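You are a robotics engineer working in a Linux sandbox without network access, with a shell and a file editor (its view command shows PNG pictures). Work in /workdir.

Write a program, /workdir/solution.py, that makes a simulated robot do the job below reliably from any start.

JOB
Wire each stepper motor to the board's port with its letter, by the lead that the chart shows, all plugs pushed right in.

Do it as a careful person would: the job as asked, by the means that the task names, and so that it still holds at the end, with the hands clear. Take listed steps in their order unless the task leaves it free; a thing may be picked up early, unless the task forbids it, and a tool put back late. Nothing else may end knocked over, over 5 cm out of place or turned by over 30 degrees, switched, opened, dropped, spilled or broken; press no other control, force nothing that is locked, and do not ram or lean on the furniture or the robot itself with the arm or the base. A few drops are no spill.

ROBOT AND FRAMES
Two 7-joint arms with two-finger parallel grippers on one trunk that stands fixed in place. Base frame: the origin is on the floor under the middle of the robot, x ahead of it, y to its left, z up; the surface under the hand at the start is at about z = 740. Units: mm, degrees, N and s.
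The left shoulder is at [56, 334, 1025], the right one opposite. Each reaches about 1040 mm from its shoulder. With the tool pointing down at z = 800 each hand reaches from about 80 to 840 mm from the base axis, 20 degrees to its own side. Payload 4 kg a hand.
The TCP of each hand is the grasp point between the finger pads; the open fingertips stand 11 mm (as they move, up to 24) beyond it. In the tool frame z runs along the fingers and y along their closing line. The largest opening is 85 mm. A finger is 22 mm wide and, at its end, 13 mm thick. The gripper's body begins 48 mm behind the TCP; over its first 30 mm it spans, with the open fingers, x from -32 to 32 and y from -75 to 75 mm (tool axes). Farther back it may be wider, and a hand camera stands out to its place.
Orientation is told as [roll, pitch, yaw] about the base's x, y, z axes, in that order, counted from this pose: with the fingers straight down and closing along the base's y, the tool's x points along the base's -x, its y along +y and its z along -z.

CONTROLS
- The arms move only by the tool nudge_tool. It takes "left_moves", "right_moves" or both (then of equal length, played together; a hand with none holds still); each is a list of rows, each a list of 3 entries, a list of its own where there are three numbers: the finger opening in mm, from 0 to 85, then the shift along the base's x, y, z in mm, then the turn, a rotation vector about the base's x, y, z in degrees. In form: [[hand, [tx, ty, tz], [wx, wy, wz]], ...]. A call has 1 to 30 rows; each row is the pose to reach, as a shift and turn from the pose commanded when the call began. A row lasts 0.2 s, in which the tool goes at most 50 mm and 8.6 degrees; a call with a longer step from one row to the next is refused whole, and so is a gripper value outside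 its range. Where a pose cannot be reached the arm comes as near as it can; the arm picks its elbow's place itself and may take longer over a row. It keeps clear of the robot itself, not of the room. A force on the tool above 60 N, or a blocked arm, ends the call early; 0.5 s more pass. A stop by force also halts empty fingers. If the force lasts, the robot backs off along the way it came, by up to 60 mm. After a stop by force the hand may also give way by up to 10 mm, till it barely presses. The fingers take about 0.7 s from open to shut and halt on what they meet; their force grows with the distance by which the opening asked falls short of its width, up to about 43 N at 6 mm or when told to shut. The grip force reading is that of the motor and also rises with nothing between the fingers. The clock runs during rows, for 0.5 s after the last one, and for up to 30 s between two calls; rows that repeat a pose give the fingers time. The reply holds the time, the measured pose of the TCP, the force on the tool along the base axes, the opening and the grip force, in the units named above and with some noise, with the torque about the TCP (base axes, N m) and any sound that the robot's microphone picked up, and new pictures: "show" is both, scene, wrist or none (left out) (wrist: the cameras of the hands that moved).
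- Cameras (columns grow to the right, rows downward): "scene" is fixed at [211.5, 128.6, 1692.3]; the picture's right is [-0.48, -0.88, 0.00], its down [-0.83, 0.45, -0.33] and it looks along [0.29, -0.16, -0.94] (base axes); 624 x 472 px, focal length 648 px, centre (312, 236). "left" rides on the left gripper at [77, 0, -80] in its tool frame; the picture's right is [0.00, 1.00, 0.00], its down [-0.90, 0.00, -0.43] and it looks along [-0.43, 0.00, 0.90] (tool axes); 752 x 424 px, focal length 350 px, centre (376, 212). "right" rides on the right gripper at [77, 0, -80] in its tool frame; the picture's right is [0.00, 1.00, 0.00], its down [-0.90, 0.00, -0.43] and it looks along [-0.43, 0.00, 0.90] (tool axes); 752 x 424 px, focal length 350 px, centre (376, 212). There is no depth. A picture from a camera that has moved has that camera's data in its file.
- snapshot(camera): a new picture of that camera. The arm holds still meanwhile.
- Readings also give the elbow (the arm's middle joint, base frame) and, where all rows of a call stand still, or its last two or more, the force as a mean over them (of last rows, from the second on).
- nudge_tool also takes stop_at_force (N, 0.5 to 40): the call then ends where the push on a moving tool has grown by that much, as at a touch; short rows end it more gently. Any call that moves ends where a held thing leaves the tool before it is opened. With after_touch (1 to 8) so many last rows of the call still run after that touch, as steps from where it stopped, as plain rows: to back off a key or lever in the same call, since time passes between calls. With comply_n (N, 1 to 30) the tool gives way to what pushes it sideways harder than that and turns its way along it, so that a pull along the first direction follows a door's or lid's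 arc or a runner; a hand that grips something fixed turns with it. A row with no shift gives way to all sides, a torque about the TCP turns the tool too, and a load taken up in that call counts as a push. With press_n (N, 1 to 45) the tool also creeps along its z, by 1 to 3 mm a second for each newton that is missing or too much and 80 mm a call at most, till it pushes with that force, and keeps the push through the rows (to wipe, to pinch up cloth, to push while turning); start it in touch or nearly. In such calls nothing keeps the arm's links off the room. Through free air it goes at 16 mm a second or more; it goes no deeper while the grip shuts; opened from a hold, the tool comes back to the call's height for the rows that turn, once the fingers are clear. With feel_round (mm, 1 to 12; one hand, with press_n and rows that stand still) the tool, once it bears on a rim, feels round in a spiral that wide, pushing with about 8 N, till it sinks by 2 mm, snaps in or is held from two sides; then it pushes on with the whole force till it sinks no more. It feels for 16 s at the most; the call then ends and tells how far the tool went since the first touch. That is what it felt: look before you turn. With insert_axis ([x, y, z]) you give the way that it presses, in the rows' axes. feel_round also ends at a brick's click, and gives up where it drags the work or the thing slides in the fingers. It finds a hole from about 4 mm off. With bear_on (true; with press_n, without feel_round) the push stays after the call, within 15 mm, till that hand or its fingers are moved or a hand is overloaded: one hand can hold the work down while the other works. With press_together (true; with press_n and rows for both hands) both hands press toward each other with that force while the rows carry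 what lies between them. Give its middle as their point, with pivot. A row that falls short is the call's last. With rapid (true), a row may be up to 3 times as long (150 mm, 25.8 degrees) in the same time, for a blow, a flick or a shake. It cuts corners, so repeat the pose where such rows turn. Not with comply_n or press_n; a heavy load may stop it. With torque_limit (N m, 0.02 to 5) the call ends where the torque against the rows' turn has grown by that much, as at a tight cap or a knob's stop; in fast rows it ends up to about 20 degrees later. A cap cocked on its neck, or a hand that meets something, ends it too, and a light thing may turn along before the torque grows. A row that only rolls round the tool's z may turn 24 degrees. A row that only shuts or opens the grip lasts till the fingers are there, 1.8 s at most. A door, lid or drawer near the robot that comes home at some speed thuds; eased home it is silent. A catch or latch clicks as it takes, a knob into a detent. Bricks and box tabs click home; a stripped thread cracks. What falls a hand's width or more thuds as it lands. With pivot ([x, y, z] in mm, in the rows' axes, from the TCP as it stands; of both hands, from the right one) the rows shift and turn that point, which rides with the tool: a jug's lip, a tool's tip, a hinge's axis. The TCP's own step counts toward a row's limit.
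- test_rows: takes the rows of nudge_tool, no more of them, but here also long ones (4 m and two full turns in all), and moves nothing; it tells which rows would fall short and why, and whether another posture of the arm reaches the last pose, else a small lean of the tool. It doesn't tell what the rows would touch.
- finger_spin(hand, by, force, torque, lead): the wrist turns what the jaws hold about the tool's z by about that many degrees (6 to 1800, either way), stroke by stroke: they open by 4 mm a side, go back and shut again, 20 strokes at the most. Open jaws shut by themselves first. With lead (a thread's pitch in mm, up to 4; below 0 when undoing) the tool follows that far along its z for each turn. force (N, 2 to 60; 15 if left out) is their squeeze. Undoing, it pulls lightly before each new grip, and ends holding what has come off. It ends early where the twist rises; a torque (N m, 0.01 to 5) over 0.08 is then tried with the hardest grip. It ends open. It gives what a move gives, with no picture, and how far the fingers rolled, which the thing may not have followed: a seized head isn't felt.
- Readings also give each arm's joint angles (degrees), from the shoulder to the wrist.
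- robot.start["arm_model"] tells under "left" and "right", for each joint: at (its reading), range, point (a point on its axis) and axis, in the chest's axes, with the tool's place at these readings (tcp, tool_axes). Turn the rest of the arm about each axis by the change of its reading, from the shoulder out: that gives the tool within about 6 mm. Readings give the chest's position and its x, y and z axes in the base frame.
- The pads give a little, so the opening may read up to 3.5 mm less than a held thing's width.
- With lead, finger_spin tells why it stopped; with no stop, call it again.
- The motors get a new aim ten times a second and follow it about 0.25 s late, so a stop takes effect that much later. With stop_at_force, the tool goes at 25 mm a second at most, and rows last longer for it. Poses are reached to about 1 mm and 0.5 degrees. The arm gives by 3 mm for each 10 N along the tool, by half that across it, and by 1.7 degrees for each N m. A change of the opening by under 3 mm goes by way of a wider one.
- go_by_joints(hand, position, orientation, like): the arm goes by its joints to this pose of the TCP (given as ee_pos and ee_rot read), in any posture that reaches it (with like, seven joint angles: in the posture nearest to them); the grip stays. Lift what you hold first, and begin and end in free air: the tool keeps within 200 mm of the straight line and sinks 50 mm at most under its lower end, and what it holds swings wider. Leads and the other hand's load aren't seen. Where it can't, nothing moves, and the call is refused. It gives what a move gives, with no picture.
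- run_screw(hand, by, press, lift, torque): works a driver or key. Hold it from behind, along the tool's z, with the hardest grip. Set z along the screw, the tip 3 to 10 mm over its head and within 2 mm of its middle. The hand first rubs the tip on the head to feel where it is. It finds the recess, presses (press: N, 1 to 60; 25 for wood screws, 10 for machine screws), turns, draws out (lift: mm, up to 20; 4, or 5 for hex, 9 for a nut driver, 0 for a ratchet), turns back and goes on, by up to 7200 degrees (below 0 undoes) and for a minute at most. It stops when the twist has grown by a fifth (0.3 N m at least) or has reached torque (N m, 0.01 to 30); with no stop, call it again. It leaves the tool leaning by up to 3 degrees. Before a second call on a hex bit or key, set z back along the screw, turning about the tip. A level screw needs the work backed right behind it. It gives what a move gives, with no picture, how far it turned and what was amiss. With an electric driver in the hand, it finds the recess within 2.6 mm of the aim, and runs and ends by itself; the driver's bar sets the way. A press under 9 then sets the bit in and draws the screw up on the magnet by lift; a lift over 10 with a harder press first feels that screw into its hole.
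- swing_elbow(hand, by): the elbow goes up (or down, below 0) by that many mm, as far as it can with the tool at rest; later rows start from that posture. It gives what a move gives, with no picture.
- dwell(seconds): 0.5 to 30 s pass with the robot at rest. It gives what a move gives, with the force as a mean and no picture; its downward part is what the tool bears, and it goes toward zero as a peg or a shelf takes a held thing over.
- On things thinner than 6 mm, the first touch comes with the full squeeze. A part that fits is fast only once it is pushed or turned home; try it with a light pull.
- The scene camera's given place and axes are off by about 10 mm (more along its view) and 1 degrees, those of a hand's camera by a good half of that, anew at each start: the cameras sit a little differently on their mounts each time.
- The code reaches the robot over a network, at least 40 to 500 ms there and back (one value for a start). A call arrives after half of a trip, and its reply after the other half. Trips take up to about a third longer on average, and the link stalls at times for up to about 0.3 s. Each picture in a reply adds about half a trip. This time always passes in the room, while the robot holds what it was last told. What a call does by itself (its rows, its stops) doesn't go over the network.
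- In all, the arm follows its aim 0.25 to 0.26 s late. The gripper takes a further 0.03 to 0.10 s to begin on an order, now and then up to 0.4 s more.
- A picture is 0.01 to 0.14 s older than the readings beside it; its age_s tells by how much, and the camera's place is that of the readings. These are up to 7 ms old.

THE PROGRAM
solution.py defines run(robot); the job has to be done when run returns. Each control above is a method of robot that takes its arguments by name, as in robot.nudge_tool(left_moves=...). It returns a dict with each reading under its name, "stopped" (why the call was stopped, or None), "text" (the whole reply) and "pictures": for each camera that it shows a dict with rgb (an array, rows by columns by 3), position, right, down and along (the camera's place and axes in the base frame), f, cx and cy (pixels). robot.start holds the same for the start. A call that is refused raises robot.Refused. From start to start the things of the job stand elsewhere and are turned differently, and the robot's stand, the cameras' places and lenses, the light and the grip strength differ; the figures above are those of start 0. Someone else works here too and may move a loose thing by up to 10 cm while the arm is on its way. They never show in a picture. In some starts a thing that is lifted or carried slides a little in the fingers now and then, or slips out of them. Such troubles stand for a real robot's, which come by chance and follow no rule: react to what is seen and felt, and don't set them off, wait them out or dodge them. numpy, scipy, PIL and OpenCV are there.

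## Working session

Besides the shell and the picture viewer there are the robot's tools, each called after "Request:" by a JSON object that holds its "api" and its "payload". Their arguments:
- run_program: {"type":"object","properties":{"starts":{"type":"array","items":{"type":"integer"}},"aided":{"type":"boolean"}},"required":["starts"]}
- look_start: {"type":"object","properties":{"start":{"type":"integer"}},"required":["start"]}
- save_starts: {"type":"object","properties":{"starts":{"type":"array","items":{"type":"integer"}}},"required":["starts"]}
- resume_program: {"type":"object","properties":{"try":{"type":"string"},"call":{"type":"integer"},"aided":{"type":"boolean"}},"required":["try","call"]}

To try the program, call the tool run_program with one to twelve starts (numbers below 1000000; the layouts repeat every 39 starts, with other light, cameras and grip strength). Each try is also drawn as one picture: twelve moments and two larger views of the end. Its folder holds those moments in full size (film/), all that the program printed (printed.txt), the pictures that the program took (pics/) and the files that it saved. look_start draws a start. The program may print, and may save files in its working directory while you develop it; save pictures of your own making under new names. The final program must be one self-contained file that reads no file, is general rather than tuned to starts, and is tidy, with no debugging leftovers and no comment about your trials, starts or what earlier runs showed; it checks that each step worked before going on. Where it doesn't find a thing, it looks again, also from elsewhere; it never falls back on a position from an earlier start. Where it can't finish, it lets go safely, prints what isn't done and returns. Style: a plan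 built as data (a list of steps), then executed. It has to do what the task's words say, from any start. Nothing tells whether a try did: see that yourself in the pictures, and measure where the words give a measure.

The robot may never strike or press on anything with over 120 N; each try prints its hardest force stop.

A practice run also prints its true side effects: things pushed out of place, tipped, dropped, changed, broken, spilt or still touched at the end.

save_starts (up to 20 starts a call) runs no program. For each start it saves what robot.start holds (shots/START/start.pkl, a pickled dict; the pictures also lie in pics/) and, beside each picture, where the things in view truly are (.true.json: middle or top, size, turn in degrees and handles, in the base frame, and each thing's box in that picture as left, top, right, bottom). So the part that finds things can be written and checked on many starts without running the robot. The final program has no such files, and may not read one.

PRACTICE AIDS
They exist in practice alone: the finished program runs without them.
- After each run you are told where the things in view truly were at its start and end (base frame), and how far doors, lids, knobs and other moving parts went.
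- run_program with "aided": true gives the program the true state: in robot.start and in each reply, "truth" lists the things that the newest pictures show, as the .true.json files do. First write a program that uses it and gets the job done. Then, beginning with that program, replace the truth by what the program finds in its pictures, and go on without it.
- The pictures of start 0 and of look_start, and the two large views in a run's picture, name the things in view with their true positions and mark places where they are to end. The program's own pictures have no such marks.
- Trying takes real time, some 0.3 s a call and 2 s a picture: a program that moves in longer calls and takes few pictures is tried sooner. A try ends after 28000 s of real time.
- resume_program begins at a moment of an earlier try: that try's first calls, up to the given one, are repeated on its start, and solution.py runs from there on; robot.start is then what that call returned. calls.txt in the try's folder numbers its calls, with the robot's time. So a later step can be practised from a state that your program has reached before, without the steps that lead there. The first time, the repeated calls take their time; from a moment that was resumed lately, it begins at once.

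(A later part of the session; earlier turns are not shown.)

```bash
cd /workdir && cat src/h_grasp.py
```

```text
# ---------------------------------------------------------------- choosing grasps and ways

CARRY_Z = 62.0
HOVER = 42.0
STAND_OFF_Y = -34.0
TETHER = 300.0                  # how far a lead's plugs may be taken apart
WRIST_YAWS = (-68, 248)
PLUG_SIDES = np.array([list(itertools.product(np.arange(-11, 12, 2), (y,), np.arange(-5, 6, 2))) for y in (-7.5, 7.5)])
WAITING = (Pose((380, 420, 1160), tool_turn(60)), Pose((170, 640, 1160), tool_turn(80)))    # the left hand, base frame
FACING_TIP = Pose((38, 0, 0), ((0, 0, -1), (0, 1, 0), (1, 0, 0)))       # a TCP whose fingertips are on a plug's white tip
FREE_AREA = np.array([(-250, -212), (275, -75)])    # corners of where a plug is easy to take
KEEP_OUT = [((327, -135, -9), (700, 30, 22), "bench", ""), ((360, -135, -9), (700, 30, 175), "bench", "")] \
    + [((-700, 118 + 0.6 * z, -9), (700, 500, z + 45), "bench", "") for z in range(0, 270, 45)]


@dataclass
class Scene:
    """The leads as last seen."""
    pictures: list
    plugs: list
    leniency: int = 0           # from 1 on the fingers may press other cables aside, from 2 on doubtful moves will do

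    def of(self, colour):
        return [plug for plug in self.plugs if plug.colour == colour]

    def other_end(self, plug):
        return next((other for other in self.of(plug.colour) if other is not plug), None)

    def wired(self):
        """The plugs of the leads that are in at both ends."""
        return [plug for plug in self.plugs if all(end.socket is not None for end in self.of(plug.colour))]

    def wired_colours(self):
        return {plug.colour for plug in self.wired()}

    def without(self, plug):
        return replace(self, plugs=[other for other in self.plugs if other is not plug])

    def without_loose_leads(self, but):
        return Scene(self.pictures, self.wired() + self.of(but))

    @cached_property
    def crossings(self):
        """The pairs of colours of which the first lead lies under the second."""
        return {(a, b) for a, b in itertools.permutations(COLOURS, 2) if lies_under(self.pictures, self.of(a), self.of(b))}

    @cached_property
    def fixed(self):
        """What the hand must not touch: the rig, the plugs in it, and the bench's space beside and behind it."""
        seated = [block(SOCKET_X[plug.socket], 7.5, -38, 0, 33, 47, "black") for plug in self.plugs if plug.is_home]
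        return Model([box[:3] + ("",) for box in rig_boxes()] + KEEP_OUT + seated)

    def around(self, plug, own):
        """Points of all the leads but this plug's half of one, and the given points of that."""
        points = np.r_[lead_points(self.without(plug).plugs), own]
        points[points[:, 2] < 5.0, 2] = CABLE_RADIUS
        return points


@dataclass
class Grasp:
    plug: Plug
    pose: Pose          # of the TCP as the fingers shut
    opening: float      # on the way down
    cost: float
    along: float = 0.0  # how far behind the plug it takes the cable; 0 for the plug itself
    entry: tuple = (0, 0, 0)    # how far off the fingers go down, to slide in from there and push a cable aside

    @property
    def spot(self):
        return self.pose((0, 0, finger_reach(15)))

    def distance_to(self, plug):
        """How much cable there is between the fingers and a plug of this lead."""
        return self.along if plug is self.plug else CABLE_LENGTH - self.along

    def above(self, height):
        return self.pose.shifted(self.entry).nudged((0, 0, -height, 0, 0, 0))


def pose_over(point, R, opening, floor):
    """The TCP with the tool's axis through the point and the fingertips' lowest corner at `floor`."""
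    lowest = 11 * abs(R[2, 0]) + (opening / 2 + 9) * abs(R[2, 1])
    depth = (floor + lowest - point[2]) / R[2, 2]
    return Pose(point + (depth - finger_reach(15)) * R[:, 2], R)


def finger_room(pose, opening, points):
    """How far the points of leads stay outside the space that the fingers pass through."""
    q = pose.local(points)
    q = q[q[:, 2] < finger_reach(15) + CABLE_RADIUS + 0.3]
    beside = abs(q[:, 1]) - opening / 2 - np.interp(finger_reach(15) - q[:, 2], (0, 8), (9, 13))
    return float(np.maximum(abs(q[:, 0]) - 11, beside).min(initial=50.0)) - CABLE_RADIUS


def hand_clear(scene, poses, opening):
    return not any(scene.fixed.meets(pose(hand_points(opening)), 1.5) for pose in poses)


def workable(arm, scene, grasps):
    """Those of the grasps that are in reach and keep the hand clear of the rig, the best first."""
    for grasp in sorted(grasps, key=lambda g: g.cost):
        if arm.reaches(grasp.pose) and hand_clear(scene, [grasp.pose, grasp.above(0), grasp.above(HOVER)], grasp.opening):
            yield grasp


def pad_bite(pose, plug):
    """The area, in square mm, in which the worse placed pad will lie on the plug's side."""
    q = pose.local(plug.upright(PLUG_SIDES))
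    return 4.0 * ((abs(q[..., 0]) < 11) & (q[..., 2] < finger_reach(15))).sum(1).min()


def plug_grasps(arm, scene, plug, backs=(3.5, 6.5), leans=(0, 8, 16, 24), turns=(0,)):
    """Grasps across a plug's body whose fingers come down beside the other leads, and whose pads both get a bite."""
    others, grasps = scene.around(plug, densely(plug.cable)[28:]), []
    bodies = np.concatenate([other.body_points() for other in scene.plugs if other is not plug])
    unpressable = np.r_[bodies, others[others[:, 2] > 9]]
    floors = {max(low, plug.pose.p[2] - 6.0) for low in (1.0, 4.8)}
    for about, lean, roll, back, floor, opening in itertools.product(turns, leans, (0, -9, 9), backs, floors, (24, 20)):
        yaw = wrap(plug.yaw + about - 90) + 90
        pose = pose_over(plug.pose((-back, 0, 0)), tool_turn(yaw, lean, roll), opening, floor)
        bite = pad_bite(pose, plug)
        if not plug.score or bite < 50 or not WRIST_YAWS[0] < yaw < WRIST_YAWS[1]:
            continue
        cost = abs(lean - 10) / 12 + abs(roll) / 4 + abs(back - 3.5) / 3 + (24 - opening) / 4 + about / 120 + max(0, 170 - bite) / 40
        for slide in (0, 16, -16, 26, -26, 36, -36) if roll == 0 and opening == 24 and plug.socket is None else (0,):
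            entry = slide * unit(plug.pose.R[:, 0] * (1, 1, 0))
            room = finger_room(pose.shifted(entry), opening, others)
            fits = room > 0.5 or (scene.leniency > 0 and finger_room(pose.shifted(entry), opening, unpressable) > 0.5)
            if fits and (not slide or min(finger_room(pose.shifted(k * entry), opening, bodies) for k in (0, 0.5)) > 0.5):
                grasps.append(Grasp(plug, pose, opening, cost + max(0, 4 - room) + (2 + abs(slide) / 12) * bool(slide), 0.0, entry))
            if room > 4:
                break
    return workable(arm, scene, grasps)


def cable_grasps(arm, scene, plug):
    """Grasps of a plug's half of the cable where it is over the bench, with the fingertips well below it."""
    others, line, grasps = scene.around(plug, plug.body_points()), densely(plug.cable, 2), []
    for k, about, lean, opening in itertools.product(range(1, len(line) - 2, 2), (0, 180), (0, 15, 30), (18, 11)):
        along, yaw = k * TRACE_STEP / 2, wrap(heading(line[k - 1] - line[k + 1]) + about - 90) + 90
        pose = pose_over(line[k], tool_turn(yaw, lean), opening, max(0.0, line[k, 2] - 11))
        room = finger_room(pose, opening, others)
        if line[k, 2] < 24 and overhang(line[k]) < -12 and room > -0.5 and WRIST_YAWS[0] < yaw < WRIST_YAWS[1]:
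            cost = 1.5 + lean / 15 + abs(yaw - 90) / 200 + (18 - opening) / 5 + max(0, 5 - room) / 2 + max(0, line[k, 2] - 9) / 6
            grasps.append(Grasp(plug, pose, opening, cost, along))
    return workable(arm, scene, grasps)


def held_pose(plug, grasp_pose):
    """The plug's pose in the tool frame once the pads have squared it up between them."""
    pose = grasp_pose.inverse() @ plug.pose
    ahead = unit(pose.R[:, 0] * (1, 0, 1))
    across = np.array([0, -np.sign(ahead[0]), 0])
    return Pose(pose.p * (1, 0, 1), np.stack([ahead, across, np.cross(ahead, across)], 1))


def before_socket(socket, grip, y, z=SOCKET_Z):
    """The TCP that holds the plug level and in line with a socket."""
    return flat_pose(SOCKET_X[socket], y, z, 90) @ grip.inverse()


def way_up_and_out(start, point, height=CARRY_Z):
    """Lifts a held point over the other leads and takes it out from the rig."""
    lifted = start.shifted((0, 0, height - point[2]))
    return [lifted, lifted.shifted((0, min(0, -45 - point[1]), 0))]


def spots_round_loops(scene, plug, socket):
    """Where to carry a plug so that its cable slips out from under the wired loops that it has to pass."""
    (x, y, _), end, spots = plug.pose.p, scene.other_end(plug), []
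    for pair in map(scene.of, scene.wired_colours() - {plug.colour}):
        ends, loop = np.array([SOCKET_X[p.socket] for p in pair]), lead_points(pair)
        side, tip = np.sign(x - ends.mean()), loop[loop[:, 1].argmin()]
        under = y > tip[1] - 25 or nearest(lead_points(scene.of(plug.colour))[::2], loop[::2]).min() < 8
        if under and np.all(side * (ends - SOCKET_X[socket]) > 0):
            spot = np.array([tip[0] + 15 * side, max(tip[1] - 38, -215), CARRY_Z])
            if end.socket is not None:
                span = np.sqrt(TETHER ** 2 - (spot[1] - end.pose.p[1]) ** 2)
                spot[0] = np.clip(spot[0], end.pose.p[0] - span, end.pose.p[0] + span)
            spots.append(spot)
    return sorted(spots, key=lambda spot: abs(spot[0] - x))


def way_out(start, grip, spots):
    held = start(grip.p)
    return way_up_and_out(start, held) + [start.shifted(spot - held) for spot in spots]


def way_in(socket, grip):
    return [before_socket(socket, grip, y, z) for y, z in ((-66, CARRY_Z), (-46, 54), (STAND_OFF_Y, SOCKET_Z))]


def helper_way(rig, held, spins):
    """The left hand's way from where it waits to the tip of a plug that is held up, and on to where it has spun it."""
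    at_tip, spun = (held.nudged((0, 0, 0, spin, 0, 0)) @ FACING_TIP for spin in spins)
    ahead = at_tip.nudged((0, 0, -25, 0, 0, 0))
    return [rig.inverse() @ pose for pose in WAITING[::-1]] + [ahead.shifted(130 * UP), ahead, at_tip, spun]


def meetings(arm, helper, scene, socket, grip, twist):
    """Where a plug that is rolled by `twist` in the right hand can be held up to the left, and how that one spins it."""
    options, first = [], wrap(2 * twist + 180) / 2
    for x, z, yaw, pitch, last in itertools.product((0, -50, 50, -100, 100), (100, 130), range(90, 181, 15), (20, 35, 50), (-90, 90)):
        held = flat_pose(SOCKET_X[socket] + x, -110, z, yaw).nudged((0, 0, 0, 0, -pitch, 0))
        options.append((abs(x) / 40 + z / 30 + yaw / 25 + abs(pitch - 35) / 20 + abs(last - first) / 45, held, (first, last)))
    for _, held, spins in sorted(options, key=lambda option: option[0]):
        own, way = held @ grip.inverse(), helper_way(arm.sight.rig, held, spins)
        poses = in_steps(way[1], way[2:], 60, 30)
        if arm.reaches(own) and all(helper.reaches(pose) for pose in way[2:]) and hand_clear(scene, [own] + poses, 30) \
                and min(pose(hand_points(30))[:, 2].min() for pose in [own] + poses) > 55:
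            yield held, spins


def grasps_for_socket(arm, scene, plug, socket):
    """The grasps from which the plug can go straight into the socket, each with the whole way."""
    spots = spots_round_loops(scene, plug, socket)
    scene = scene.without(plug) if plug.is_home else scene
    for grasp in plug_grasps(arm, scene, plug):
        grip = held_pose(plug, grasp.pose)
        way = way_out(grasp.pose, grip, spots) + way_in(socket, grip) + [before_socket(socket, grip, SEATED_Y + 2)]
        if all(arm.reaches(pose) for pose in way) and hand_clear(scene, in_steps(way[0], way[1:-3], 40, 20), 15):
            yield grasp, way


def beyond(points, area=FREE_AREA):
    return np.linalg.norm(points - np.clip(points, *area), axis=-1)


def nearest(spots, points):
    """How far each spot is from the nearest of the points, as seen from above."""
    return np.linalg.norm(spots[..., None, :2] - points[:, :2], axis=-1).min(-1, initial=999.0)


def sprung_out(places, socket):
    """About where a loose plug comes to lie once its lead's other end is in a socket: the cable pulls or pushes it."""
    span = places - (SOCKET_X[socket], -150)
    before = np.maximum(np.linalg.norm(span, axis=-1, keepdims=True), 1.0)
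    return places + span * (np.interp(before, (150, 230, 300, 400), (240, 260, 285, 291)) / before - 1)


def off_limits(points):
    """How far points lie over the bench's edge, on the rig or in the things to its right; below zero clear of these."""
    x, y = points[..., 0], points[..., 1]
    return np.max([overhang(points), np.minimum(x - 335, y + 135), np.minimum(y - 8, 240 - abs(x))], 0)


def stays_on_bench(scene, grasp, shifts):
    """For each shift of a held lead: whether the part that goes with the hand, or is pushed ahead, keeps off the limits."""
    points, held = lead_points(scene.of(grasp.plug.colour))[::3], grasp.spot[:2]
    points = points[points[:, 2] < 25, :2]
    goes = (np.linalg.norm(points - held, axis=1) < 130) | (shifts @ (points - held).T > 0)
    moved = points + np.where(goes, 1.0, 0.3)[..., None] * shifts[:, None]
    return np.all(off_limits(moved) < np.maximum(off_limits(points) + 1, -25), 1)


def trailed(plug, grasp, shifts, pushed):
    """Where a plug comes to lie after shifts of its lead's held part.

    Held near by, it goes along with the hand.  Held from afar, it trails behind it, or is pushed ahead by this share.
    """
    start, held = plug.pose.p[:2], grasp.spot[:2]
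    span = start - held - shifts
    taut = 1 - np.linalg.norm(start - held) / np.maximum(np.linalg.norm(span, axis=1, keepdims=True), 1.0)
    stiff = np.interp(grasp.distance_to(plug), (40, 130), (1, 0))
    return start + stiff * shifts - (1 - stiff) * span * np.maximum(taut, pushed * taut)


def shifts_to_free(scene, plug, grasp, least, judge):
    """Level shifts of the held part of a lead that move its plug by `least` or more, to where it lies free.

    `judge` tells how awkward the places of this plug and of the other one would be for what comes next.  The best few
    shifts are given, with their costs.
    """
    shifts = np.array(list(itertools.product(np.arange(-160, 161, 20.0), repeat=2)))
    start, held, end = plug.pose.p[:2], grasp.spot[:2], scene.other_end(plug)
    places, end_places = trailed(plug, grasp, shifts, 0.0), trailed(end, grasp, shifts, 1.0)
    passed = held + np.linspace(0.1, 1, 10)[:, None, None] * shifts
    costs = min(grasp.distance_to(plug), 200) / 40 + np.linalg.norm(shifts, axis=1) / 80 + np.maximum(0, beyond(held + shifts) - 30) / 3
    if end.socket is not None:
        anchor, places = np.array([SOCKET_X[end.socket], -70]), sprung_out(places, end.socket)
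        before, after = np.linalg.norm(held - anchor), np.linalg.norm(held + shifts - anchor, axis=1)
        costs += np.maximum(0, after - max(before, grasp.distance_to(end) - 85)) / 2 + np.maximum(0, min(before, 110) - after) / 4 \
            + 6.0 * (grasp.distance_to(end) < 130)
    else:
        costs += np.linalg.norm(end_places - end.pose.p[:2], axis=1) / 100 \
            + np.maximum(0, beyond(end_places) - max(beyond(end.pose.p[:2]), 20)) / 6
    others = [other for other in scene.plugs if other.colour != plug.colour]
    cables, bodies = lead_points(others)[::2], np.reshape([other.pose.p for other in others], (-1, 3))
    costs += beyond(places) / 6 + judge(places, end_places) + np.maximum(0, 50 - nearest(places, bodies)) / 8 \
        + np.maximum(0, 38 - nearest(places, cables)) / 12 + np.maximum(0, 28 - nearest(held + shifts, cables)) / 15
    useful = (np.minimum(np.linalg.norm(places - start, axis=1), np.linalg.norm(shifts, axis=1)) >= least) \
        & stays_on_bench(scene, grasp, shifts) & (nearest(passed, lead_points(scene.wired())[::4]).min(0) > 11)
    return [(costs[k], np.r_[shifts[k], 0]) for k in np.argsort(costs) if useful[k]][:3]


def any_plug_grasps(arm, scene, plug):
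    """A few grasps of a loose plug that only have to hold it, however it then sits in the fingers."""
    grasps = plug_grasps(arm, scene, plug, (3.5, 7, -2), (0, 10, 22, 34), (0, 180))
    return list(itertools.islice(grasps, 3 if plug.socket is None else 0))


def shifting_moves(arm, scene, plug, judge):
    """Ways to take a lead by a plug or by its cable and lay it down elsewhere: cost, grasp, way."""
    for holder in scene.of(plug.colour):
        spots = {}
        for grasp in cable_grasps(arm, scene, holder):
            spots.setdefault(grasp.along // 24, grasp)
        for grasp in list(spots.values()) + any_plug_grasps(arm, scene, holder):
            swing = turn((0, 0, np.clip(plug.yaw, -35, 215) - plug.yaw if holder is plug else 0))
            laid = Pose(grasp.spot + swing @ (grasp.pose.p - grasp.spot) + UP, swing @ grasp.pose.R)
            height = CARRY_Z if holder.socket is None else 20.0
            for cost, shift in shifts_to_free(scene, plug, grasp, 25, judge):
                way = [laid.shifted(shift + 0.75 * height * UP), laid.shifted(shift)]
                yield grasp.cost + cost, grasp, way_up_and_out(grasp.pose, grasp.spot, height) + way


def moves_to_free(arm, scene, plug, judge):
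    """Moves after which the plug should be easy to take: grasps, each with its whole way, the best first."""
    for cost, grasp, way in sorted(shifting_moves(arm, scene, plug, judge), key=lambda move: move[0]):
        ends = way + [way[-1].nudged((0, 0, -50, 0, 0, 0))]
        if cost > 14 and scene.leniency < 2:
            break
        if all(arm.reaches(pose) for pose in ends) and hand_clear(scene, in_steps(way[0], ends[1:], 40, 20), grasp.opening):
            grasp.note = round(cost, 2), grasp.plug is plug  #DBG
            yield grasp, way


def rakes(arm, scene, plug):
    """Ways to draw a plug off the rig's plank: the shut fingers go down behind its cable and slide outward."""
    (x, y, _), grasps = plug.pose.p, []
    if plug.socket is not None or not -52 < y < 0 or abs(x) > 265:
        return
    points, line = lead_points(scene.plugs), densely(plug.cable, 2)
    points[:, 2] = np.where(points[:, 2] < 6.0, CABLE_RADIUS, points[:, 2])
    for k, lean, behind in itertools.product(range(3, min(30, len(line) - 3), 2), (12, 20, 30, 40), (7.0, 5.5, 4.0)):
        R, stretch = tool_turn(90, lean), line[k - 3:k + 4]
        pose = Pose(np.array([line[k, 0], stretch[:, 1].max() + behind, 0]) - R @ (11, 0, finger_reach(0)), R)
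        room = finger_room(pose, 0, points)
        if line[k, 2] < 12 and room > -0.5 and np.ptp(stretch[:, 1]) < 14:
            grasps.append(Grasp(plug, pose, 0, abs(k - 7) / 10 + lean / 20 + max(0, 3 - room), k * TRACE_STEP / 2))
    for grasp in workable(arm, scene, grasps):
        way = [grasp.pose.shifted((0, -np.clip(y + 68, 30, 55), 0))]
        if arm.reaches(way[0]) and all(finger_room(pose, 0, lead_points(scene.wired())) > 0 for pose in in_steps(grasp.pose, way, 8)):
            yield grasp, way


def unpluggings(arm, scene, plug, partner):
    """Ways to draw a seated plug out and lay it in the open, where its cable from the `partner` socket lies slack."""
    side, scene = np.sign(plug.socket - partner), scene.without(plug)
    places = np.clip([(SOCKET_X[partner] + side * x, y) for x, y in ((200, -205), (170, -210), (225, -180), (245, -150))], *FREE_AREA)
    x, y = places[np.minimum(nearest(places, lead_points(scene.plugs)), 40).argmax()]
    for grasp in plug_grasps(arm, scene, plug):
        laid = flat_pose(x, y, PLUG_HALF[2] + 1, 90 - 90 * side) @ held_pose(plug, grasp.pose).inverse()
        if arm.reaches(laid):
            grasp.note = "unplug", 0  #DBG
            yield grasp, way_up_and_out(grasp.pose, plug.pose.p) + [laid.shifted(CARRY_Z * UP), laid]


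def is_ready(arm, scene, plug, socket):
    """Whether the plug can be taken as it lies and go straight into the socket."""
    return any(grasps_for_socket(arm, scene, plug, socket))
```

```bash
cd /workdir && cat src/i_steps.py
```

```text
# ---------------------------------------------------------------- the steps

SEARCH_PLACES = ((450, -330, 1130), (480, -60, 1130), (430, 150, 1130))    # of the TCP, in the base frame
OVERVIEW = ((0, -140, 340), 90, 0)                                         # the camera's place, the yaw and the lean
RIG_VIEWS = (((0, -115, 250), 140, 0), ((-150, -110, 190), 90, 12), ((-50, -105, 250), 35, 0), ((140, -120, 190), 90, 15))
CHART_VIEWS = (((0, -70, 260), 90, 24), ((-70, -50, 270), 90, 22), ((70, -90, 230), 90, 30),
               ((-130, -70, 220), 90, 22), ((130, -70, 220), 90, 22))
LEAD_VIEWS = (((-120, -205, 340), 90, -3), ((0, -275, 300), 90, 8), ((130, -205, 340), 90, -3))
MORE_LEAD_VIEWS = (((210, -190, 300), 60, 0), ((0, -190, 230), 90, 10), ((-220, -190, 300), 120, 0))
SAFE_Z = 125.0
CABLE_WIDTHS = (1.0, 9.0)       # of the fingers' opening on a cable
PLUG_WIDTHS = (11.0, 21.0)      # and on a plug, however it is rolled
FLAT = 7                        # how far a plug may be rolled in the fingers and still go in
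AIMS = ((0, 0, 0), (0, 0, 0), (1.5, 0, 0), (-1.5, 0, 0), (0, 0, 1.5), (0, 0, -1.5), (0, 0, 0))


@dataclass
class Job:
    arm: Arm                                        # the right one, which does the work
    helper: Arm
    first_pictures: dict
    rig_pictures: list = field(default_factory=list)
    wiring: dict = field(default_factory=dict)      # socket: colour
    names: dict = field(default_factory=dict)       # socket: what it is called
    scene: Scene = None                             # None once anything may have been moved
    grip: Pose = None                               # of what the fingers hold, in the tool frame
    doubted: tuple = (0, 0, 0)                      # where a plug last looked different from close by
    put_off: dict = field(default_factory=dict)     # socket: the one that has to be wired before it
    failures: Counter = field(default_factory=Counter)
    moves: Counter = field(default_factory=Counter)
    repeats: Counter = field(default_factory=Counter)   # how often a doubtful plug was put in anew

    def partner(self, socket):
        return next(s for s, colour in self.wiring.items() if colour == self.wiring[socket] and s != socket)

    def plug_for(self, socket):
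        """The plug that is in a socket or is to go there: a lead's left plug goes into its left socket."""
        plugs, partner = self.scene.of(self.wiring[socket]), self.partner(socket)
        fitting = [plug for plug in plugs if plug.socket == socket] or [plug for plug in plugs if plug.socket != partner]
        return max(fitting, key=lambda plug: np.sign(socket - partner) * plug.pose((20, 0, 0))[0], default=None)


def rise(arm, height=SAFE_Z):
    """The way straight up to where the hand passes over everything."""
    return [arm.pose.shifted((0, 0, max(0.0, height - arm.pose.p[2])))]


def park_left_hand(job):
    """Swings the left hand out to its own side, clear of the right arm and of its camera's view."""
    helper, way = job.helper, [job.helper.sight.rig.inverse() @ pose for pose in WAITING]
    if helper.pose.gap(way[-1])[0] > 60:
        helper.move(rise(helper, min(380, helper.pose.p[2] + 130)) + way)
    if helper.pose.gap(way[-1])[0] > 60:
        raise Setback("the left hand did not get out of the way")


def find_rig(job):
    """Finds the rig roughly: in the first pictures, or else by looking over the bench."""
    arm, sight = job.arm, job.arm.sight
    sight.rig, sight.mount = Sight().rig, np.zeros(6)
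    first, places = job.first_pictures, [Pose(sight.rig.local(place), tool_turn(0)) for place in SEARCH_PLACES]
    pictures = [Picture(first.pop(name), sight) for name in ("left", "right") if name in first]
    while True:
        score, rig = spot_rig(pictures, (600, 0), 950, 8.0, np.arange(-180, 0, 3.0)) if pictures else (0, None)
        trace("NOTE rig", round(score, 2))  #DBG
        if score > 0.25:
            sight.rig = sight.rig @ rig
            return
        if not places:
            raise Setback("the rig is not in view")
        pictures.append(arm.look([places.pop(0)], opening=85))


def measure_rig(job):
    """Fits the rig's pose and the camera's mounting to pictures from several sides."""
    arm, sight = job.arm, job.arm.sight
    overview = arm.viewpoint(*OVERVIEW)
    arm.take_posture(overview)
    pictures = [arm.look([overview], opening=85)]
    sight.rig = sight.rig @ spot_rig(pictures, (0, 0), 330, 3.0, np.arange(-5, 5.1, 1))[1]
    agreements = calibrate(sight, pictures)
    for view in RIG_VIEWS:
        if agreements[-1] < 0.5:
            break
        pictures.append(arm.look([arm.viewpoint(*view)]))
        agreements = calibrate(sight, pictures)
    trace("calibrated", np.round(agreements, 2), sight.rig.p.round(2), round(heading(sight.rig.R[:, 0]), 2), sight.mount.round(2))  #DBG
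    if min(agreements) < 0.5:
        raise Setback("the rig's shape does not fit the pictures")
    job.rig_pictures = pictures


def read_wiring(job):
    """Reads the chart and the letters on the motors and ports: which colour goes into which socket."""
    pictures = []
    for view in CHART_VIEWS:
        pictures.append(job.arm.look([job.arm.viewpoint(*view)], opening=85))
        colours, labels = read_chart(pictures), [read(job.rig_pictures + pictures) for read in (read_motors, read_ports)]
        if colours and all(labels):
            for letter, (kind, sockets) in itertools.product(LETTERS, zip(("motor", "port"), labels)):
                job.wiring[sockets[letter]], job.names[sockets[letter]] = colours[letter], f"{kind} {letter}"
            return
    raise Setback("the chart or a label cannot be read")


def survey(job):
    """Sees how the leads lie now, from three places, and from others while a plug is missing or doubtful."""
    arm = job.arm
    if job.scene is not None:
        return
    park_left_hand(job)
    if not arm.in_posture:
        arm.move(rise(arm, 2 * SAFE_Z))
        arm.take_posture(arm.viewpoint(*OVERVIEW))
    order = 1 if arm.pose.p[0] < 0 else -1
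    pictures = [arm.look(rise(arm) + [arm.viewpoint(*view)], opening=85) for view in LEAD_VIEWS[::order]]
    leads = {colour: find_plugs(pictures, colour) for colour in COLOURS}
    for view in MORE_LEAD_VIEWS[::order]:
        doubtful = [colour for colour in COLOURS if min([plug.score for plug in leads[colour]], default=0) < 1.1]
        if doubtful:
            trace("NOTE doubtful", doubtful)  #DBG
            pictures.append(arm.look([arm.viewpoint(*view)]))
            leads.update({colour: find_plugs(pictures, colour) for colour in doubtful})
    job.scene = Scene(pictures, [plug for plugs in leads.values() for plug in plugs])
    debug_scene(job)  #DBG


def best_few(options):
    return list(itertools.islice(options, 12))


def first_in_reach(job, options, skip=0):
    """The first grasp, with its way, that the arm can follow from here; after failures a later one."""
    for grasp, way in options[skip:] + options[:skip]:
        if job.arm.can_follow([grasp.above(HOVER + 60), grasp.pose] + way):
            return grasp, way
        trace("NOTE out of reach", debug_tool(grasp.pose))  #DBG
    raise Setback("the arm cannot reach the lead")


def look_closer(job, grasp):
    """Hovers over the grasp and sets it right by a close picture; the lead has to lie where it was seen."""
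    arm, plug, scene, job.scene = job.arm, grasp.plug, job.scene, None
    picture = arm.look([grasp.above(HOVER + 60), grasp.above(HOVER)], opening=grasp.opening)
    if grasp.along:
        stretch = plug.cable[int(grasp.along / TRACE_STEP):][:4]
        across = np.arange(-4, 4.1, 0.5)[:, None] * unit(np.cross(UP, stretch[-1] - stretch[0]))
        shown = evidence([picture], [picture.masks[plug.colour]], across[:, None] + densely(stretch), 0.0).mean(1)
        trace("closer cable", plug.colour, shown.round(1))  #DBG
        if shown.max() < 0.3:
            raise Setback(f"the {plug.colour} lead is no longer where it lay")
        grasp.pose = grasp.pose.shifted(np.average(across, 0, shown ** 2))
        return
    level, likeness = search_plug([picture], plug.colour, plug.pose.p[None], 4.0)
    pose, agreements = fit_pose(scene.pictures + [picture], PLUGS[plug.colour], plug.pose, (2, 2, 2, 4, 4, 4))
    trace("closer", plug.colour, round(likeness, 2), np.round(level.gap(plug.pose), 1), np.round(agreements, 2), debug_pose(pose))  #DBG
    if likeness < 0.85 or (agreements[-1] < 0.35 and np.linalg.norm(job.doubted - plug.pose.p) > 8):
        job.doubted = plug.pose.p
        raise Setback(f"the {plug.colour} plug is no longer where it lay")
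    if abs(pose.R[2, 1]) < 0.17 and pose.p[2] < 8.0 and abs(pose.R[2, 0]) < 0.1:
        pose = flat_pose(*pose.p[:2], PLUG_HALF[2], heading(pose.R[:, 0]))
    grasp.pose, plug.pose = grasp.pose.shifted((pose.p - plug.pose.p) * (1, 1, 0)), pose


def go_down(job, grasp):
    """Looks, then goes down feeling for anything in the way: to the bench for a cable, to the right height for a plug."""
    arm = job.arm
    trace("grasp", grasp.plug.colour, debug_tool(grasp.pose), grasp.opening, grasp.along, round(grasp.cost, 2))  #DBG
    trace("NOTE slide", np.round(grasp.entry)) if np.any(grasp.entry) else None  #DBG
    look_closer(job, grasp)
    arm.go([grasp.above(30)], step=20)
    ways = [grasp.above(18)], [grasp.above(14), grasp.above(-1.5 if grasp.along else 0)] + [grasp.pose] * any(grasp.entry)
    if all(arm.move(way, step=5, stop_at_force=6) for way in ways) and not grasp.along and arm.pose.gap(grasp.pose)[0] > 1.2:
        arm.move([grasp.pose], settle=1, stop_at_force=6)
    trace("down", (arm.pose.p - grasp.pose.p).round(1))  #DBG
    if arm.pose.gap(grasp.pose)[0] > 4.5:
        raise Setback("the fingers met something on the way down")


def take(job, grasp):
    """Goes down to a grasp and shuts the fingers, which then have to be as far apart as a cable or a plug is wide."""
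    arm = job.arm
    go_down(job, grasp)
    arm.set_fingers(0)
    least, most = CABLE_WIDTHS if grasp.along else PLUG_WIDTHS
    if not least < arm.width < most:
        raise Setback(f"the fingers shut to {arm.width} mm")
    if any(grasp.entry) and abs(grasp.plug.pose.R[2, 1]) < 0.15 and arm.width > 2 * PLUG_HALF[1] + 1.1:
        raise Setback("a cable is pinched beside the plug")
    job.grip = Pose((0, 0, finger_reach(15))) if grasp.along else held_pose(grasp.plug, arm.pose)


def carry(job, way, step=25.0, **options):
    """A move with something in the fingers, which has to stay there."""
    width = job.arm.width
    arrived = job.arm.move(way, step=step, **options)
    if arrived and job.arm.pose.gap(way[-1])[0] > 6:
        arrived = job.arm.move(way[-1:], step=step, **options)
    if job.arm.width < 0.6 * width - 0.5:
        job.grip = None
        raise Setback("the lead slipped out of the fingers")
    if not arrived or job.arm.pose.gap(way[-1])[0] > 12:
        raise Setback(f"the arm stopped on its way ({job.arm.reading['stopped']})")


def draw_back(job, scene, grasp):
    """Draws the held plug out of its socket, or from under any cable ahead of the fingers, which it would else take along."""
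    plug = grasp.plug
    if plug.socket is not None:
        trace("NOTE unplug")  #DBG
        return carry(job, [job.arm.pose.shifted((0, -30, 0))], step=5)
    x, y, z = plug.upright.local(lead_points([other for other in scene.plugs if other.colour != plug.colour])).T
    ahead = x > min(0, plug.pose.R[:, 0] @ grasp.entry) - 12
    over = x[ahead & (x < 26) & (abs(y) < 9) & (z > -2)]
    if len(over):
        trace("NOTE drawn", over.min().round())  #DBG
        carry(job, [job.arm.pose.shifted(2 * UP - (32 - over.min()) * unit(plug.pose.R[:, 0] * (1, 1, 0)))], step=8)


def held_picture(job):
    return Picture(job.arm.reading["pictures"]["right"], job.arm.sight, 15.0, True)


def has_caught_cable(job, colour):
    """Whether the newest picture shows another lead across the front of the held plug."""
    picture = held_picture(job)
    pixels = picture.project((job.arm.pose @ job.grip)(list(itertools.product((6, 10, 14, 17, 20, 23), (-4, 0, 4), (7,)))))
    return any(sample(picture.masks[other], pixels).sum() > 1.0 for other in COLOURS if other != colour)


def shed_cable(job, colour, way):
    """Takes the held plug back along its way and tips it down, so that a cable slides off it; then comes in higher."""
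    trace("NOTE shed")  #DBG
    tipped = (way[0] @ job.grip).nudged((-45, 0, -10, 0, 30, 0)) @ job.grip.inverse()
    higher = [pose.shifted(30 * UP) for pose in [tipped] + way[:-2]]
    carry(job, way[-2::-1] + [tipped] + higher + way[-2:], settle=2, show=True)
    if has_caught_cable(job, colour):
        raise Setback("another lead is caught on the plug")


def twist_in_hand(job, across):
    """How far the held plug is rolled from flat in the fingers: by their opening, and by where its y axis should point."""
    twists, expected = np.arange(-89, 91.0), heading(((job.arm.pose @ job.grip).R.T @ across)[1:])
    widths = 2 * abs(np.c_[np.cos(np.radians(twists)), np.sin(np.radians(twists))]) @ PLUG_HALF[1:]
    return twists[np.hypot((widths - job.arm.width) / 0.35, wrap(2 * (twists - expected)) / 60).argmin()]


def spin_with_helper(job, spins):
    """The left hand takes the held plug by its tip and spins it between the right fingers, which then take it again.

    Gives the plug's twist in them after that.
    """
    arm, helper = job.arm, job.helper
    *approach, at_tip, spun = helper_way(arm.sight.rig, arm.pose @ job.grip, spins)
    try:
        helper.go(approach, opening=18)
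        for _ in range(2):
            helper.move([at_tip], step=5, settle=1, stop_at_force=6)
        if helper.pose.gap(at_tip)[0] > 3.5:
            raise Setback("the left hand did not get to the plug's tip")
        helper.set_fingers(0)
        if not 0.8 < helper.width < 14.5:
            raise Setback(f"the left fingers shut to {helper.width} mm")
        arm.set_fingers(30)
        helper.move([spun], settle=1)
        across = helper.pose.R[:, 0]
    finally:
        arm.set_fingers(0)
        helper.set_fingers(18)
        for way in [helper.pose.nudged((0, 0, -25, 0, 0, 0))], approach[::-1]:
            any(helper.move(way) for _ in range(3))
    if arm.width < PLUG_WIDTHS[0]:
        job.grip = None
        raise Setback("the plug was lost between the hands")
    return twist_in_hand(job, across)


def meet(job, scene, socket, twist, onward):
    """Holds the plug up where the left hand can take it, and the right can go on from; how the left has to spin it."""
    arm, helper = job.arm, job.helper
    for held, spins in best_few(meetings(arm, helper, scene, socket, job.grip, twist)):
        way = [held @ job.grip.inverse()]
        if arm.can_follow(way + onward):
            carry(job, way, settle=1)
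            if helper.can_follow(helper_way(arm.sight.rig, held, spins)):
                trace("NOTE meet", debug_pose(held), spins, arm.width)  #DBG
                return spins
    raise Setback("the hands cannot meet to turn the plug")


def square_up(job, scene, socket, twist):
    """Gets a plug that is held by its broad faces, or by two edges, to lie flat in the fingers."""
    for _ in range(3):
        twist = spin_with_helper(job, meet(job, scene, socket, twist, way_in(socket, job.grip)))
        trace("NOTE twist", twist, job.arm.width)  #DBG
        if abs(twist) <= FLAT:
            return
    raise Setback("the plug does not lie flat in the fingers")


def check_grip(job, colour):
    """Fits the held plug in the newest picture, since it may have slid in the fingers; whether that worked."""
    arm, freedom = job.arm, (0.7, 0.05, 0.5, 2, 2, 0.1)
    pose, agreements = fit_pose([held_picture(job)], HELD_PLUGS[colour], arm.pose @ job.grip, freedom, 12, True)
    grip = arm.pose.inverse() @ pose
    trace("in hand", debug_pose(job.grip.inverse() @ grip), np.round(agreements, 2), grip.p.round(1))  #DBG
    if agreements[0] > 0.4:
        job.grip = grip
    return agreements[0] > 0.4


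def depth(job):
    """How far the held plug has come toward the sockets."""
    return job.arm.pose(job.grip.p)[1]


def is_in(job):
    return job.arm.heard("snap") or depth(job) > SEATED_Y - 1.5


def press(job, force, **options):
    job.arm.move([job.arm.pose], settle=3, press_n=force, insert_axis=job.arm.sight.rig.R[:, 1].tolist(), **options)


def push(job):
    """Pushes the held plug straight on till it meets something, and harder once its tip is in; whether it went in."""
    arm = job.arm
    arm.sounds.clear()
    trace("lined up", debug_pose(arm.pose @ job.grip))  #DBG
    arm.move([arm.pose.shifted((0, SEATED_Y + 28 - depth(job), 0))], step=3, stop_at_force=22)
    trace("pushed", debug_pose(arm.pose @ job.grip), arm.sounds)  #DBG
    if not is_in(job) and depth(job) > ENTRY_Y + 3:
        press(job, 28)
        trace("pressed", debug_pose(arm.pose @ job.grip), arm.sounds)  #DBG
    return is_in(job)


def insert(job, socket):
    """Lines the held plug up by a picture and pushes it in; after a miss it aims a little off, and at last feels round."""
    arm = job.arm
    for tries, aim in enumerate(AIMS):
        if tries:
            carry(job, [arm.pose.shifted((0, -26 - depth(job), 0)), before_socket(socket, job.grip, STAND_OFF_Y)],
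                  step=10, settle=2, show=True)
        if not check_grip(job, job.wiring[socket]) and tries:
            raise Setback("the plug has turned in the fingers")
        for y in (-28.0, -23.0):
            carry(job, [before_socket(socket, job.grip, y).shifted(aim)], step=10)
        if push(job):
            return
    press(job, 20, feel_round=4)
    trace("felt", debug_pose(arm.pose @ job.grip), arm.sounds)  #DBG
    if not is_in(job):
        raise Setback("the plug did not go in")
    arm.move([before_socket(socket, job.grip, depth(job) + 1)], step=5)


def let_go(job, opening):
    """Opens the fingers a little and draws them off along their length."""
    arm, job.grip = job.arm, None
    arm.set_fingers(opening)
    arm.move([arm.pose.nudged((0, 0, -50, 0, 0, 0))], step=20)


def rake_out(job, socket, options):
    """Draws a plug that lies too near the rig for the fingers away from it."""
    arm = job.arm
    grasp, way = first_in_reach(job, options, job.failures[socket])
    go_down(job, grasp)
    job.moves[socket] += 1
    if not arm.move([arm.pose.shifted((way[0].p - grasp.pose.p) * (1, 1, 0))], step=5, stop_at_force=12):
        raise Setback("the lead does not come away from the rig")
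    arm.go([arm.pose.shifted((0, 4, 6))] + rise(arm, 100), step=20)


def lay_free(job, socket, options):
    """Moves a plug that cannot be taken as it lies to where it can."""
    arm, scene = job.arm, job.scene
    grasp, way = first_in_reach(job, options, job.failures[socket])
    trace("move", debug_tool(way[-1]), grasp.note)  #DBG
    take(job, grasp)
    job.moves[socket] += 1
    if not grasp.along:
        draw_back(job, scene, grasp)
    carry(job, [arm.pose.shifted((way[0].p[2] - arm.pose.p[2]) * UP)] + way[1:-1] + [way[-1].shifted(12 * UP)])
    arm.move(way[-1:], step=5, stop_at_force=5)
    let_go(job, max(18, grasp.opening))
    lifted = rise(arm, 100)[0]
    arm.go([lifted, Pose(lifted.p, way[2].R)])


def put_off(job, socket, until):
    """Leaves a socket open until another is wired, whose plug gets a fresh start."""
    job.put_off[socket], job.moves[until], job.failures[until] = until, 0, 0


def connect(job, socket):
    """Picks up the socket's plug, or draws it out if it is not properly in, and pushes it right in."""
    arm, scene, plug = job.arm, job.scene, job.plug_for(socket)
    spots = spots_round_loops(scene, plug, socket)
    trace("NOTE round", np.round(spots).tolist()) if spots else None  #DBG
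    grasp, _ = first_in_reach(job, best_few(grasps_for_socket(arm, scene, plug, socket)))
    job.repeats[socket] += plug.is_home
    take(job, grasp)
    twist = twist_in_hand(job, plug.pose.R[:, 1])
    draw_back(job, scene, grasp)
    onward = way = way_out(arm.pose, job.grip, spots) + way_in(socket, job.grip)
    if abs(twist) > FLAT:
        carry(job, way[:-2])
        square_up(job, scene, socket, twist)
        onward = way[-3:]
    carry(job, onward, settle=2, show=True)
    if has_caught_cable(job, plug.colour):
        shed_cable(job, plug.colour, way)
    insert(job, socket)
    press(job, 15)
    trace("seated", debug_pose(arm.pose @ job.grip), arm.sounds)  #DBG
    let_go(job, 24)


def recover(job):
    """After a setback: lays down what the fingers hold, away from the rig, and lifts the hand clear."""
    arm = job.arm
    if job.grip is not None:
        _, y, z = arm.pose(job.grip.p)
        out = arm.pose.shifted((0, min(0, -100 - y), 0))
        arm.move([out, out.shifted((0, 0, min(0, 24 - z)))], step=20)
        arm.move([arm.pose.shifted((0, 0, 7.0 - arm.pose(job.grip.p)[2]))], step=5, stop_at_force=4)
    if arm.pose.p[2] < SAFE_Z - 10:
        let_go(job, max(24, arm.opening))


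def clear_hand(job):
    arm = job.arm
    arm.go(rise(arm) + [arm.viewpoint(*OVERVIEW)], opening=85)
```

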